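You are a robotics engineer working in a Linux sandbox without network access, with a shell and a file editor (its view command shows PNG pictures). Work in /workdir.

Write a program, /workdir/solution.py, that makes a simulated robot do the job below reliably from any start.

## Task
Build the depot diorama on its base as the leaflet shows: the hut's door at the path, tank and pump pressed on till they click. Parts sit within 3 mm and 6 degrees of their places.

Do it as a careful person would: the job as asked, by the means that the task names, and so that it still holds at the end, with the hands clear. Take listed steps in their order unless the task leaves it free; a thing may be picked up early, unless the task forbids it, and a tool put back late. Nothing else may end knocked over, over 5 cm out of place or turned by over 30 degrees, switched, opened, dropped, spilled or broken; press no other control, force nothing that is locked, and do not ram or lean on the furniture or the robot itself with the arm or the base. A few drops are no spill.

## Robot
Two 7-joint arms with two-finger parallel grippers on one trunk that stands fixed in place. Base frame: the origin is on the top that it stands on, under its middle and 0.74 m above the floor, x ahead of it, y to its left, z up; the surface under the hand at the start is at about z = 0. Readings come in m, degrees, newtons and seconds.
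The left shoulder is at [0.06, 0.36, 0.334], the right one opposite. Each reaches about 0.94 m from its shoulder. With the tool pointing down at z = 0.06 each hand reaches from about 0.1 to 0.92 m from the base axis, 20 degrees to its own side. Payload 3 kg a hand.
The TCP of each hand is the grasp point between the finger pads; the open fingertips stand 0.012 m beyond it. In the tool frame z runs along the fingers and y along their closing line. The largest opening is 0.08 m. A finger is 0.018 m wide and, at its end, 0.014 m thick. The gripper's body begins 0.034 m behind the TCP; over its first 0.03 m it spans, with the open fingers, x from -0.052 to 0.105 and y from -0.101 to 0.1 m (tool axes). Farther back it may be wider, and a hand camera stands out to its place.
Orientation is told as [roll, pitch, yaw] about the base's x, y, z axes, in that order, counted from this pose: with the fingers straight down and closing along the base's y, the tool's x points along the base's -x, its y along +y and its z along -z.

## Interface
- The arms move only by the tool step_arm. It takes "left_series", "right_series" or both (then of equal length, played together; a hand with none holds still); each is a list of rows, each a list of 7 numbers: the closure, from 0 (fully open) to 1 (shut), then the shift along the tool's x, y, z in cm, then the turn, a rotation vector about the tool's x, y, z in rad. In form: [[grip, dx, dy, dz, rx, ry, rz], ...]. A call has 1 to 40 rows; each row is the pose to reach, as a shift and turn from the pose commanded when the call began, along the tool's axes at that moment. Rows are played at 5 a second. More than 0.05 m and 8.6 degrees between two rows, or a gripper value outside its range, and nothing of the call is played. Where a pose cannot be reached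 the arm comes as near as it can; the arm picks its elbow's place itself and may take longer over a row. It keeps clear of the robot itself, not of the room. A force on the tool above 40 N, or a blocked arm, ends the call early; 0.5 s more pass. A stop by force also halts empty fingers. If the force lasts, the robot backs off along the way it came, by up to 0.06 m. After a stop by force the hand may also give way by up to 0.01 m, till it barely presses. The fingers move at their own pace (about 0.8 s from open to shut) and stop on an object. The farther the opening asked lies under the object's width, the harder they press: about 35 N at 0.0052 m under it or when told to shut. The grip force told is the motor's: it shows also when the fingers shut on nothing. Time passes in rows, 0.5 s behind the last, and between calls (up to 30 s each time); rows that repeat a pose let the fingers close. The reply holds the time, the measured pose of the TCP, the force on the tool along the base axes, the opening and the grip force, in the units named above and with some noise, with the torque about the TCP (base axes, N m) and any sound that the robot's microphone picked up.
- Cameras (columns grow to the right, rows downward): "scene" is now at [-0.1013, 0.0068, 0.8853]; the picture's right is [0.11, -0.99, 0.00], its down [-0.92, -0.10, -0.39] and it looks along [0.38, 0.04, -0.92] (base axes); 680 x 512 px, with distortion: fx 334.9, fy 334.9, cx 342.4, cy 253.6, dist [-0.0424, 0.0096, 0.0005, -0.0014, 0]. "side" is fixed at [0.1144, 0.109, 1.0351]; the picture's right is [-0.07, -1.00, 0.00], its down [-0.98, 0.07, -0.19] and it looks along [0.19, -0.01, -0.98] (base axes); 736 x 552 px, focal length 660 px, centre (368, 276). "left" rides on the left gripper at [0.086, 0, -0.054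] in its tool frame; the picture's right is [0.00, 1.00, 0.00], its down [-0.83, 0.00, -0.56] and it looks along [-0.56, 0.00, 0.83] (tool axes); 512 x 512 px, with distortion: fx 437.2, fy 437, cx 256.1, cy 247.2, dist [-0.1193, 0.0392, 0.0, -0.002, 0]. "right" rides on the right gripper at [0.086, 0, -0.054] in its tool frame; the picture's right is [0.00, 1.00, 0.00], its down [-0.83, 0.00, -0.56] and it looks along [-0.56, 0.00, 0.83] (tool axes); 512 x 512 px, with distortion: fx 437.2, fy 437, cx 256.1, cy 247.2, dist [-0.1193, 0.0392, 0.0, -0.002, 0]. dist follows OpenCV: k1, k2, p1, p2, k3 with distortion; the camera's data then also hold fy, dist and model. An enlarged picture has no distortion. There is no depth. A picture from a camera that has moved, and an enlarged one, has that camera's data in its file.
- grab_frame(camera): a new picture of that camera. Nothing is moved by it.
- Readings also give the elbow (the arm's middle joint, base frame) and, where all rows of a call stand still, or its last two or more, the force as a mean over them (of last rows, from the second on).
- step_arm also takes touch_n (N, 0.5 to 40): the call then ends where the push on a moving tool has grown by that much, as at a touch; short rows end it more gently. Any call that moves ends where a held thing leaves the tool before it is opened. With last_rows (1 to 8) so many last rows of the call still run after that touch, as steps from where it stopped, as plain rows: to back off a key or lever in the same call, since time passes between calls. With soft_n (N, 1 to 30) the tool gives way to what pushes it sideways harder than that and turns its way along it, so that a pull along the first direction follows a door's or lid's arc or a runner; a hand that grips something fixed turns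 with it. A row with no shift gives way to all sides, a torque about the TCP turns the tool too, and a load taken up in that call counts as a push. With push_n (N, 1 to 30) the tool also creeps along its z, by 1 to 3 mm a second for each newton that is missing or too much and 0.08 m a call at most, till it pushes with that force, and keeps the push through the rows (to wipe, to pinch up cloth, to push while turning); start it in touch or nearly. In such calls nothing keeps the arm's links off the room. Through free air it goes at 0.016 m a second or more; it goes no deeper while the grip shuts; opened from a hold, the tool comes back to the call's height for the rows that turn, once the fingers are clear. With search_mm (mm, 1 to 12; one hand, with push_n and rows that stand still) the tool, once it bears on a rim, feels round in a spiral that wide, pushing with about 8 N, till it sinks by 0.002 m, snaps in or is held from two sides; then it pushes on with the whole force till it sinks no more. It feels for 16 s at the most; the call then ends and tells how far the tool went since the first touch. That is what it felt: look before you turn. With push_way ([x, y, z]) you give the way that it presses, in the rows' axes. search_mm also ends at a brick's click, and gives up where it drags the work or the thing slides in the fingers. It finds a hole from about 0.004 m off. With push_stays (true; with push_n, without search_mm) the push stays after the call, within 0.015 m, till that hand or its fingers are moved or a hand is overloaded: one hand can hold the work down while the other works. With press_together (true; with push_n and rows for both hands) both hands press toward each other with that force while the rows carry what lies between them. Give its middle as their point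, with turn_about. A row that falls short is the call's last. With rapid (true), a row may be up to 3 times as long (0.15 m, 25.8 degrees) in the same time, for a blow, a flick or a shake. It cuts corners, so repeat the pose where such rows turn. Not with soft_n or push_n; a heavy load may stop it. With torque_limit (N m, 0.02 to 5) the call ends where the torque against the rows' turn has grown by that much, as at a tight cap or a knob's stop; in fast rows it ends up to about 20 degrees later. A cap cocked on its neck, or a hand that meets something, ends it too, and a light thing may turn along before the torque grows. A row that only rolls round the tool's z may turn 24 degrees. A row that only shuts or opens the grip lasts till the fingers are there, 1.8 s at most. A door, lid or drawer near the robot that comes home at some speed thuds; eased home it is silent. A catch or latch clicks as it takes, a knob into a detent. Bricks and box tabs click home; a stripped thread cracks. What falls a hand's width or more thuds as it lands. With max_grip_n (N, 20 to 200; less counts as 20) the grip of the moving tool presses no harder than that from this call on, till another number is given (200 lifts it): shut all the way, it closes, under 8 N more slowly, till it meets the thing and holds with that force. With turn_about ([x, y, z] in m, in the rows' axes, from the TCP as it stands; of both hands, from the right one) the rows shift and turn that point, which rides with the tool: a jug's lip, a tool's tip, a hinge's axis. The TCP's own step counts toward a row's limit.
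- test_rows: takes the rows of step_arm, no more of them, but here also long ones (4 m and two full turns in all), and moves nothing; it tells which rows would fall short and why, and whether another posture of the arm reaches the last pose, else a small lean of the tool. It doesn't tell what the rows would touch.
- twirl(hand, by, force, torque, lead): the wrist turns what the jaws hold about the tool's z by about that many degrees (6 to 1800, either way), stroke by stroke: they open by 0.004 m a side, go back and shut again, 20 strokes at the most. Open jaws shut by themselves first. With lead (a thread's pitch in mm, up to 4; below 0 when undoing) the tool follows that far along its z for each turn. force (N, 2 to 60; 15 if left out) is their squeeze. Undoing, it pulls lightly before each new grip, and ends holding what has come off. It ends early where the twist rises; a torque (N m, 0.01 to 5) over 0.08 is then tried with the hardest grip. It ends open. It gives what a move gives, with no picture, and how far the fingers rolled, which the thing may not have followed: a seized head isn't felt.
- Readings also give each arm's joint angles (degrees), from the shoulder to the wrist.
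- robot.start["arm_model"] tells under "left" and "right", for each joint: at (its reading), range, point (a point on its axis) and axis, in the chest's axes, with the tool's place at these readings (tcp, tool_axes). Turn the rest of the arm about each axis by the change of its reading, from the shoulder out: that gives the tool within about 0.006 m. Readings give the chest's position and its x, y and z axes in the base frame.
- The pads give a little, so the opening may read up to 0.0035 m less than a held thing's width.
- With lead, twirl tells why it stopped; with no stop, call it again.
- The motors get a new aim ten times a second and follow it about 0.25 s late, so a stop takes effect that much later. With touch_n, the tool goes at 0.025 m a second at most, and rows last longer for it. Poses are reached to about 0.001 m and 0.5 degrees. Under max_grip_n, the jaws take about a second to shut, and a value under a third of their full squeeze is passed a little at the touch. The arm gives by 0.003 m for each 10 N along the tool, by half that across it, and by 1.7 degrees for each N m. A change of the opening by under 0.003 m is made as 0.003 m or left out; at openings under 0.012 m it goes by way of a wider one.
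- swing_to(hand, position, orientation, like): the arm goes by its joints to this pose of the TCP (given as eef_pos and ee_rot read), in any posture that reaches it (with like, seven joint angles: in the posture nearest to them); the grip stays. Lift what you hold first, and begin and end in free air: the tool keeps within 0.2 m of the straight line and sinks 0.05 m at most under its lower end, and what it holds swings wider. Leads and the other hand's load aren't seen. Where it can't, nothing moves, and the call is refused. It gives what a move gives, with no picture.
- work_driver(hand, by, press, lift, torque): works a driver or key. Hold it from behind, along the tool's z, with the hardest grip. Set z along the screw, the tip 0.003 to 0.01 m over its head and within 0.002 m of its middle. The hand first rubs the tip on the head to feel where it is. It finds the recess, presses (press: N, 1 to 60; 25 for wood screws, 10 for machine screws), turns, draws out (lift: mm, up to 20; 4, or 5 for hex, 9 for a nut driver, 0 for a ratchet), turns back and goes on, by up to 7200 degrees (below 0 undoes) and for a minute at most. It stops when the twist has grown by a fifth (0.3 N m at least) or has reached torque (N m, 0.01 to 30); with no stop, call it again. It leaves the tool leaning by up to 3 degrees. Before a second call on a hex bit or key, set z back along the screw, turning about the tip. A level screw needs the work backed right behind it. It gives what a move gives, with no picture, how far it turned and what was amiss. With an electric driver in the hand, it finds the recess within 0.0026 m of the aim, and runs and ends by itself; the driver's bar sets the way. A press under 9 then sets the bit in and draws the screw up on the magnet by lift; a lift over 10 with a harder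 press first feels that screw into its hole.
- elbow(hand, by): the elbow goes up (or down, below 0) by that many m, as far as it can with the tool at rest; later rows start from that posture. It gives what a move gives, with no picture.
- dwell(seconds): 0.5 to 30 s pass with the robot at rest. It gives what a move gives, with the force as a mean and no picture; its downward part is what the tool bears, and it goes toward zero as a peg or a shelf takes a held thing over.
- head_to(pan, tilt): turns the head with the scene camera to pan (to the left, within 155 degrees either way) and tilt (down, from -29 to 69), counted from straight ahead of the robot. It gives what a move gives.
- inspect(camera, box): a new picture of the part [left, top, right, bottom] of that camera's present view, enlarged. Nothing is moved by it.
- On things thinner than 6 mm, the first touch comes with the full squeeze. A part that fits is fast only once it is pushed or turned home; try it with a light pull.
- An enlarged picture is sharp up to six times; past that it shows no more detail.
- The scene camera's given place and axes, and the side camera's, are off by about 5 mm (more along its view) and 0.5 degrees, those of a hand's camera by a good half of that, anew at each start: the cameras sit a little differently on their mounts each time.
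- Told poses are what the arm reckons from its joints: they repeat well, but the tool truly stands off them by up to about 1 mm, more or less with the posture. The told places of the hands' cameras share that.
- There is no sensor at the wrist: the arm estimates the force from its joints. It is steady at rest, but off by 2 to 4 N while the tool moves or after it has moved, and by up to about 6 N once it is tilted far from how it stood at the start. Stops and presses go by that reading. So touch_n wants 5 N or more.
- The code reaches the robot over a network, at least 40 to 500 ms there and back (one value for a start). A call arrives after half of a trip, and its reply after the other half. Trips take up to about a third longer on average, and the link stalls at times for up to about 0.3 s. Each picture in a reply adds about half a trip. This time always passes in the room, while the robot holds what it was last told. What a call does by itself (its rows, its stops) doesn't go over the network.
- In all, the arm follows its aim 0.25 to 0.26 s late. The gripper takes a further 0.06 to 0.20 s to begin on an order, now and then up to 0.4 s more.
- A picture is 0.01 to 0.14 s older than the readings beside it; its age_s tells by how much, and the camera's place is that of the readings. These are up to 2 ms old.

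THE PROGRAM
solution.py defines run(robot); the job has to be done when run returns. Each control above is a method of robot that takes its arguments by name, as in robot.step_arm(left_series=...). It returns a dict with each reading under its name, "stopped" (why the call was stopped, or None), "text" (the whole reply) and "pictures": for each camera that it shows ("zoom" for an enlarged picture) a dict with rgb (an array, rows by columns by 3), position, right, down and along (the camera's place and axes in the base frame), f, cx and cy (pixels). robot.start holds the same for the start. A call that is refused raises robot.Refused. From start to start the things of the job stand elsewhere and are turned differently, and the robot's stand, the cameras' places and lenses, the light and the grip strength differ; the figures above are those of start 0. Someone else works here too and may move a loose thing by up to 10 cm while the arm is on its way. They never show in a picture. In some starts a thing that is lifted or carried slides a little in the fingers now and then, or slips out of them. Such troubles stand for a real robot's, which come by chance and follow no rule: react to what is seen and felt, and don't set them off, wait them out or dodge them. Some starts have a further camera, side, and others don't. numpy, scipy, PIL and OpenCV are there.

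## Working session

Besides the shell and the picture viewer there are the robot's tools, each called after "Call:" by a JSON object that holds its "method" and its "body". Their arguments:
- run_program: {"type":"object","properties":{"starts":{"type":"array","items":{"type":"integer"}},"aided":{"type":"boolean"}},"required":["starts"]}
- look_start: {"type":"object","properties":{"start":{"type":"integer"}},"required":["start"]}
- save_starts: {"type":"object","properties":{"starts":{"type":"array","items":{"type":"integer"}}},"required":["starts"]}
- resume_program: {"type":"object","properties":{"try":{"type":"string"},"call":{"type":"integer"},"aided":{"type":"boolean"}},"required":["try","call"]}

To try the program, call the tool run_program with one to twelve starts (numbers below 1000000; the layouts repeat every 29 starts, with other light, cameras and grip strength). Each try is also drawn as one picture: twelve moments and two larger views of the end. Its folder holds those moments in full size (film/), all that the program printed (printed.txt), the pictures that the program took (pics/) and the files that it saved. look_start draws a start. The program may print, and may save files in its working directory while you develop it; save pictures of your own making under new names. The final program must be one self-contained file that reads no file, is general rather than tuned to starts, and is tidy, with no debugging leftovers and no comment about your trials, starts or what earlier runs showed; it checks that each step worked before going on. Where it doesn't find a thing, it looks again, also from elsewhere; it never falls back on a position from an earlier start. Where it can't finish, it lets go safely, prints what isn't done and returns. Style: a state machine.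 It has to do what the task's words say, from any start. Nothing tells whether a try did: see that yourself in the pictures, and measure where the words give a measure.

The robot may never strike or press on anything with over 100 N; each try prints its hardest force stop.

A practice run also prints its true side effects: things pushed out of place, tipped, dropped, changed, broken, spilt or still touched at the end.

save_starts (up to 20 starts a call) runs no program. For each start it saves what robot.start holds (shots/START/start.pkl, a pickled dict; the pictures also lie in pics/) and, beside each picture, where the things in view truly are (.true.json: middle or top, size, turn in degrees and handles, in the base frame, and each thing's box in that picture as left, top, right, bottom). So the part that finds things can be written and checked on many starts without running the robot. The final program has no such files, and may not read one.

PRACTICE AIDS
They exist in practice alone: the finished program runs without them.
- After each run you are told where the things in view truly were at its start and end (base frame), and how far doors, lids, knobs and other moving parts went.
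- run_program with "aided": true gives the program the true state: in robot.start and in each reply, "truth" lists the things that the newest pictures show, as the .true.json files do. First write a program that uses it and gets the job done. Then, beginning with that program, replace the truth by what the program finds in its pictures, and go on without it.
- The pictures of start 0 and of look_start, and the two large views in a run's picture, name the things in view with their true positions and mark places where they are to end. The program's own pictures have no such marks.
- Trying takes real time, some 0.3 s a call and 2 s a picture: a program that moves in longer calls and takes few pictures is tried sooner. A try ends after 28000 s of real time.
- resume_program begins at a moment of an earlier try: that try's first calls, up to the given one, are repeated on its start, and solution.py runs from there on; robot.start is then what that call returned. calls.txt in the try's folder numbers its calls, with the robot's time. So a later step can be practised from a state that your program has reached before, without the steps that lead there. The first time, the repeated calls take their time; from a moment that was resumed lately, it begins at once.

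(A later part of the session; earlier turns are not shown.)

View /tmp/o.png

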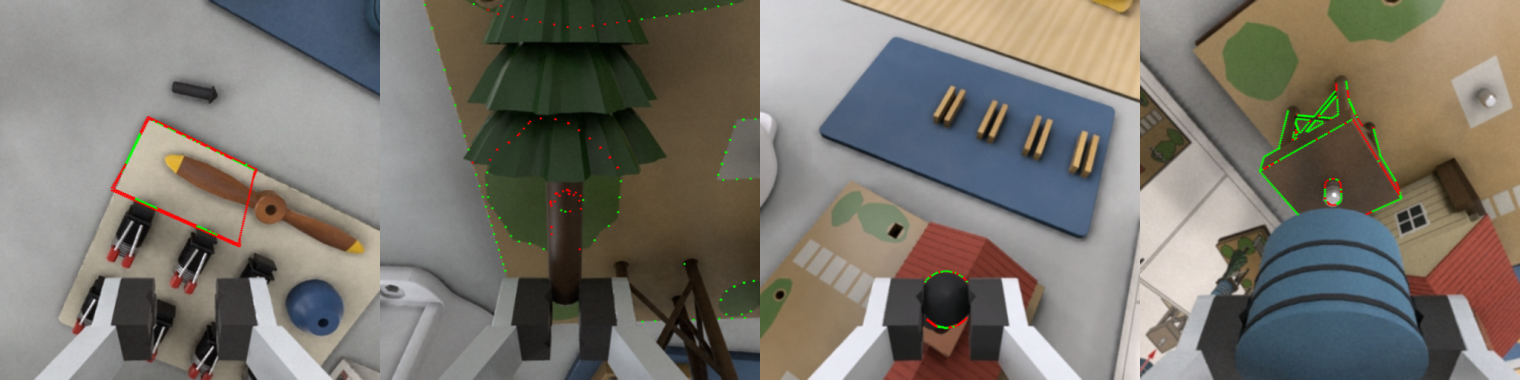

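```bash
cd /workdir && wc -l src/*.py && cat src/l_build.py
```

```text
    88 src/a_head.py
   329 src/b_shapes.py
   234 src/c_vision.py
   180 src/d_arm.py
   124 src/e_rig.py
   182 src/f_search.py
   241 src/g_room.py
   177 src/h_space.py
   335 src/i_plan.py
    66 src/j_steps.py
   167 src/k_crew.py
   367 src/l_build.py
  2490 total
# --------------------------------------------------------- the state machine

class State(enum.Enum):
    SURVEY = 'find the base, the boards and the parts'
    ARRANGE = 'see whether every seat on the base will have room for a hand'
    SLIDE = 'slide the base a little to make that room'
    CHOOSE = 'take up the next step of the leaflet'
    LOCATE = 'see the part and the base from near by'
    PLAN = 'choose the hand and the grip'
    REACH = 'go to the part and check that it is still there'
    GRASP = 'grip it and lift it'
    CARRY = 'see how it sits in the fingers and bring it to its goal'
    OFFER = 'hold it out to the other hand'
    REST = 'put it down'
    AIM = 'line it up with its seat'
    INSERT = 'ease it in and push it home'
    RELEASE = 'let go and back off'
    CHECK = 'see that it sits in its place'
    PRESS = 'press it home with the fingertips'
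    INSPECT = 'look over the whole diorama'
    RECOVER = 'get clear after a trouble'
    FINISH = 'clear the hands away and report'


PATIENCE, ROUNDS = 8, 2
HOVER = 2.5 * MM


class Builder:
    """Each state is the method of its name; it returns the next state, or raises Trouble."""

    def __init__(self, robot):
        self.rig = Rig(robot)
        self.room = Room(self.rig.arms)
        self.crew = Crew(self.rig, self.room)
        self.built, self.troubles, self.rounds = {}, 0, collections.Counter()
        self.step = self.wanted = self.part = self.move = self.offered = None
        self.base_at_first = self.way_out = self.on_support = self.home = None
        self.barred, self.inspected, self.presses = [], set(), 0
        self.felt_home = self.missed = False
        self.state = State.SURVEY

    def run(self):
        while self.state is not None:
            self.state = self.advance()

    def advance(self):
        try:
            return getattr(self, self.state.name.lower())()
        except Trouble as trouble:
            print(f'Could not {self.state.value}: {trouble}.')
            self.troubles += 1
            return State.RECOVER if self.troubles < PATIENCE + 4 else State.FINISH

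    @property
    def hand(self):
        return self.move.hand

    @property
    def tool(self):
        return self.rig.tool(self.hand)

    @property
    def in_hand(self):
        """The held part's pose in the tool's frame."""
        return self.crew.loads[self.hand][1]

    @property
    def support(self):
        return self.room.named(self.step.support)

    @property
    def up(self):
        return self.room.base.pose[:3, 2]

    def planner(self):
        return Planner(self.rig, self.room, self.part, self.step, self.barred, self.offered)

    def survey(self):
        self.crew.calibrate()
        for view in list(self.crew.overview()):
            self.room.note_clutter(view)
        for thing in self.room.things:
            if thing.kind != 'leaflet' and not thing.seen:
                any(thing.seen for _ in self.crew.comb(thing))
        return State.ARRANGE

    def arrange(self):
        base = self.part = self.room.base
        self.crew.sharpen(base)
        self.base_at_first = base.pose if self.base_at_first is None else self.base_at_first
        pose = handier_base(self.rig, self.room, self.base_at_first)
        self.move = pose is not None and self.planner().best_move(base.pose, Goals('seat', LIFT, [(0, pose)]), MOST_COST)
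        return State.REACH if self.move else State.CHOOSE

    def slide(self):
        stopped = self.rig.glide(self.hand, [shift(z=self.tool[2, 3] - self.move.leave.tool[2, 3]) @ self.move.leave.tool],
                                 pace=0.003, touch_n=20)
        self.room.base.put(self.tool @ self.in_hand, 6 * MM)
        self.way_out = None
        self.crew.let_go(self.hand, self.move.leave.opening)
        if stopped:
            raise Trouble('the base met something')
        return State.CHOOSE

    def choose(self):
        left = [step for step in STEPS if step not in self.built]
        ready = [step for step in left if self.rounds[step] < ROUNDS and not any(s.kind in step.needs for s in left)]
        self.step, self.part, self.barred, self.troubles = min(ready, key=self.rounds.__getitem__, default=None), None, [], 0
        if self.step is None:
            return State.INSPECT
        self.rounds[self.step] += 1
        self.wanted = self.room.loose(self.step.kind)
        return State.LOCATE

    def locate(self):
        self.part = self.wanted
        self.crew.sharpen(self.room.base)
        self.crew.sharpen(self.part)
        return State.PLAN

    def plan(self):
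        planner = self.planner()
        move = planner.plan()
        if move is None and self.offered is None:
            self.part, move = planner.clearing() or (self.part, None)
        if move is None:
            self.part.blur = max(self.part.blur, 1.1 * SHARP)
            raise Trouble(f'no grip on the {self.part.kind} has room')
        self.move = move
        return State.REACH

    def reach(self):
        part, take, planned = self.part, self.move.take, self.part.pose
        self.barred.append((self.hand, take.tool))
        self.rig.set_jaws(self.hand, take.opening)
        self.crew.travel(self.hand, take.empty)
        if self.offered is None:
            self.crew.scan(self.hand)
        else:
            view, giver = self.rig.view(self.hand), self.offered.hand
            view.screens = view.screens[:2] + hand_bodies(self.rig.tool(giver), self.rig.opening(giver))
            fit = fit_pose(part.solid, planned, [view], self.room.bodies(part), 4 * MM, leeway(1, 1, 2, 2), slack=SLACK[part.kind])
            part.put(fit.pose if fit.quality > 0.5 else planned, MM)
        if not part.found:
            raise Trouble(f'the {part.kind} is gone from its place')
        point = apply(inverse(planned) @ take.tool, 3 * MM * Z)
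        change = offset_from(part.pose, planned, point)
        if np.linalg.norm(change[:3]) > 8 * MM or np.linalg.norm(change[3:]) > 0.2:
            raise Trouble(f'the {part.kind} has been moved')
        planner = self.planner()
        take.tool = planner.off_floor(nudged(take.tool, change * [1, 1, 1, 0, 0, 1], 3 * MM * Z), self.move.grip.width)
        if take.tool is None or planner.hand_room(take.tool, self.move.grip, LIFT) is None:
            raise Trouble(f'there is no room at the {part.kind}')
        return State.GRASP

    def grasp(self):
        rig, hand, part, goal = self.rig, self.hand, self.part, self.move.take.tool
        self.way_out = goal @ shift(z=-BACK_OFF)
        rig.glide(hand, [self.way_out, goal @ shift(z=-0.7 * BACK_OFF)], pace=0.012)
        stopped = rig.glide(hand, [goal], pace=0.005, touch_n=7)
        if gap(self.tool, goal)[0] > 2.5 * MM:
            raise Trouble(f'the fingers did not get round the {part.kind}: {stopped}')
        rig.set_jaws(hand, self.move.grip.width + 3 * MM, 0)
        if abs(rig.opening(hand) + 0.5 * MM - self.move.grip.width) > 3 * MM:
            rig.set_jaws(hand, self.move.take.opening)
            raise Trouble(f'the fingers did not close on the {part.kind}')
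        miss = inverse(self.tool) @ goal
        self.crew.loads[hand] = part.solid, shift(y=-miss[1, 3]) @ miss @ inverse(self.move.grip.pose)
        if part is self.room.base:
            return State.SLIDE
        part.held, self.missed = True, False
        if self.offered is not None:
            giver, opening, self.offered, self.way_out = self.offered.hand, self.offered.leave.opening, None, None
            self.crew.let_go(giver, opening)
            self.crew.park(giver)
        else:
            self.way_out = shift(z=LIFT) @ self.tool
            if rig.glide(hand, [self.way_out], pace=0.005, touch_n=25):
                raise Trouble(f'the {part.kind} did not come up')
        return State.CARRY

    def measure_held(self, views):
        """Fits the held part in views of its own hand's camera, allowing for a slide if that fits better."""
        part, tool, caution = self.part, self.tool, 0.3 if self.missed else 1
        firm = 0.4 if part.kind in WALLS + ('roof', 'trestle', 'fence') else 4

        def fitted(slip, slide):
            start = tool @ slip @ self.in_hand
            prior = held_leeway(tool, apply(start, part.solid.centre), (slide, 0.3, slide), (firm, max(firm, 1.5 * slide - 0.5), firm))
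            return fit_pose(part.solid, start, views, self.room.bodies(part), (2 + 2 * slide) * MM, prior, slack=SLACK[part.kind])

        if not self.crew.holds(self.hand):
            raise Trouble(f'the {part.kind} has slipped out')
        best = fitted(np.eye(4), 0.5)
        for slips, enough, doubt in (([np.eye(4)], 1, 0.5), (SLIDES, 0.88, 1), (SWIVELS, 0.6, 1.5)):
            for fit in (fitted(slip, 4) for slip in slips if best.quality < enough):
                best = fit if fit.beats(best, doubt * caution) else best
        self.crew.loads[self.hand] = part.solid, inverse(tool) @ best.pose
        part.put(best.pose, MM)

    def carry(self):
        self.way_out = None
        self.measure_held([self.rig.view(self.hand)])
        move = self.planner().delivery(self.move, Grip(self.part.solid, inverse(self.in_hand)))
        if move is None:
            raise Trouble(f'the {self.part.kind} sits badly in the fingers')
        self.move, self.on_support = move, inverse(self.support.pose) @ move.goal
        self.barred.append((self.hand, move.leave.tool))
        self.crew.travel(self.hand, move.leave.posture if move.purpose == 'offer' else move.leave.laden)
        return {'seat': State.AIM, 'rest': State.REST, 'offer': State.OFFER}[move.purpose]

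    def offer(self):
        self.measure_held([self.rig.view(self.hand)])
        self.move.leave.tool, self.move.leave.posture = self.tool, self.rig.posture(self.hand)
        self.offered = self.move
        return State.PLAN

    def rest(self):
        self.measure_held([self.rig.view(self.hand)])
        self.way_out, goal = self.tool, self.move.goal @ inverse(self.in_hand)
        self.rig.glide(self.hand, [shift(z=8 * MM) @ goal], pace=0.005, touch_n=6)
        self.rig.glide(self.hand, [shift(z=-MM) @ goal], pace=0.0015, touch_n=5)
        self.part.put(self.tool @ self.in_hand, 5 * MM)
        self.part.held, self.way_out = False, None
        self.crew.let_go(self.hand, self.move.leave.opening)
        self.crew.scan(self.hand)
        self.troubles += 1
        return State.LOCATE if self.troubles < PATIENCE else State.CHOOSE

    def sight(self, zoom):
        """Measures the support and the held part from one posture; returns the tool's pose that seats the part."""
        views = [self.rig.view(self.hand)]
        if zoom:
            solid = self.part.solid
            foot = apply(self.tool @ self.in_hand, solid.outer[solid.outer[:, 2] < 3 * MM])
            near = (foot[:, None] + slab(0, 0, 30, 30, -15, 15) * MM).reshape(-1, 3)
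            views += [self.rig.view(self.hand, near)] if self.rig.zoom_box(self.hand, near) else []
        self.measure_held(views)
        self.room.follow(self.support, views, 1.5 * MM if zoom else 4 * MM)
        if not self.support.found:
            raise Trouble('the base is not where it was')
        return self.support.pose @ self.on_support @ inverse(self.in_hand)

    def aim(self):
        self.way_out = self.tool
        rim = self.step.depth - self.step.misfit(self.on_support)[1]
        self.crew.ease(self.hand, shift(*self.up * (rim + 8 * MM)) @ self.sight(zoom=False), self.up, 0.6 * MM)
        self.home = self.sight(zoom=True)
        self.crew.ease(self.hand, shift(*self.up * (rim + HOVER)) @ self.home, self.up)
        return State.INSERT

    def shortfall(self):
        return (self.tool[:3, 3] - self.home[:3, 3]) @ self.up

    def insert(self):
        rig, hand, up, rim = self.rig, self.hand, self.up, self.shortfall() - HOVER
        entered, fully = max(rim - 5 * MM, 0.45 * rim), self.step.misfit(self.on_support)[1] < MM
        self.way_out, self.missed, clicks = shift(*up * LIFT) @ self.tool, True, rig.clicks
        rig.glide(hand, [shift(*up * -min(9 * MM, self.shortfall())) @ self.tool], pace=0.0015, touch_n=6)
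        if self.shortfall() > entered and self.crew.holds(hand):
            rig.push(hand, -up, 12, search_mm=2)
        if self.shortfall() > entered and rig.clicks == clicks:
            raise Trouble(f'the {self.part.kind} does not go in')
        rig.glide(hand, [shift(*up * -(self.shortfall() + 4 * MM * fully)) @ self.tool], pace=0.003, touch_n=10)
        if fully:
            rig.push(hand, -up, 30 if self.step.clicks else 12)
        self.felt_home = rig.clicks > clicks if self.step.clicks else fully and abs(self.shortfall()) < 1.5 * MM
        return State.RELEASE

    def release(self):
        self.part.put(self.tool @ self.in_hand, 2 * MM)
        if not self.felt_home and not self.step.clicks:
            self.sight(zoom=False)
            aside, above, askew = self.step.misfit(inverse(self.support.pose) @ self.part.pose)
            if aside > 4 * MM or above > 0.75 * self.step.depth or askew > 10:
                raise Trouble(f'the {self.part.kind} is not in its seat')
        self.part.put(self.part.pose, 2 * MM, self.support)
        self.part.held, self.way_out, self.presses = False, None, 0
        self.crew.let_go(self.hand, self.move.leave.opening)
        return State.CHECK

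    def check(self):
        part, step = self.part, self.step
        part.built = True
        fit = self.room.seated(part, step, self.rig.view(self.hand))
        if fit.quality < 0.55:
            fit = self.room.seated(part, step, self.crew.look_at(part.centre, 0.22, part))
        aside, above, askew = step.misfit(inverse(self.support.pose) @ fit.pose)
        there = fit.quality > 0.45 and aside < 3 * MM and askew < 6
        if self.felt_home if step.clicks else there and above < (3 * MM if self.felt_home else 1.2 * MM):
            self.built[step] = part
            return State.CHOOSE
        if there and self.presses < 2:
            return State.PRESS
        part.put(fit.pose, 2 * SHARP, self.room.base)
        part.built, part.seen = False, fit.quality > 0.45
        raise Trouble(f'the {part.kind} does not sit right')

    def press(self):
        self.presses += 1
        move = self.planner().pressing()
        if move is None:
            raise Trouble(f'no hand gets on top of the {self.part.kind}')
        rig, self.move, clicks = self.rig, move, self.rig.clicks
        self.crew.travel(self.hand, move.leave.empty)
        rig.set_jaws(self.hand, 0)
        fit = self.room.seated(self.part, self.step, rig.view(self.hand))
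        top = self.part.solid.high[2] * Z
        goal = shift(*apply(fit.pose, top) - apply(move.leave.tool, TIP_LENGTH * Z)) @ move.leave.tool
        self.way_out = shift(z=LIFT) @ goal
        self.crew.ease(self.hand, shift(z=6 * MM) @ goal, Z, 0.6 * MM)
        rig.glide(self.hand, [shift(z=-self.step.depth) @ goal], pace=0.002, touch_n=7)
        rig.push(self.hand, -Z, 30 if self.step.clicks else 12, seconds=2)
        proud = apply(inverse(self.support.pose @ self.step.seat) @ self.tool, TIP_LENGTH * Z)[2] - top[2]
        self.felt_home = rig.clicks > clicks or proud < 1.2 * MM
        rig.glide(self.hand, [self.way_out, goal @ shift(z=-BACK_OFF)], pace=0.008)
        self.way_out = None
        return State.CHECK

    def inspect(self):
        unseen = [step for step in self.built if step not in self.inspected]
        self.inspected.update(unseen)
        view = self.crew.look_at(self.room.base.centre + 0.03 * Z, 0.42) if unseen else None
        for step in unseen:
            part = self.built[step]
            if self.room.seated(part, step, view).quality > 0.55:
                continue
            if self.room.seated(part, step, self.crew.look_at(part.centre, 0.25, part)).quality < 0.4 and step.kind not in WALLS:
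                part.built = part.seen = False
                del self.built[step]
        return State.CHOOSE if unseen else State.FINISH

    def recover(self):
        part, way_out, self.way_out = self.part, self.way_out, None
        for hand in HANDS:
            if self.crew.loads[hand] and not self.crew.holds(hand):
                self.room.lose(part, self.rig.tool(hand) @ self.crew.loads[hand][1])
                self.crew.loads[hand], self.offered = (), None
        if way_out is not None:
            self.rig.glide(self.hand, [frame(self.tool[:3, :3], way_out[:3, 3])], pace=0.005, touch_n=25)
        if self.offered is not None:
            self.crew.park(other(self.offered.hand))
            self.move, self.offered = self.offered, None
        if part is None:
            return State.CHOOSE
        if part.held:
            self.move.purpose = self.move.purpose if self.troubles < PATIENCE else None
            return State.CARRY
        if self.troubles >= PATIENCE:
            part.built = False
            return State.CHOOSE
        return State.ARRANGE if part is self.room.base else State.CHECK if part.built else State.LOCATE

    def finish(self):
        for hand in sorted(HANDS, key=lambda h: not self.crew.loads[h]):
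            try:
                self.crew.set_down(hand)
                self.crew.park(hand)
            except Trouble as trouble:
                print(f'Could not clear the {hand} hand away: {trouble}.')
        left = [step.kind for step in STEPS if step not in self.built]
        print(f'Not done: {", ".join(left)}.' if left else 'The diorama is built.')


def run(robot):
    Builder(robot).run()
```

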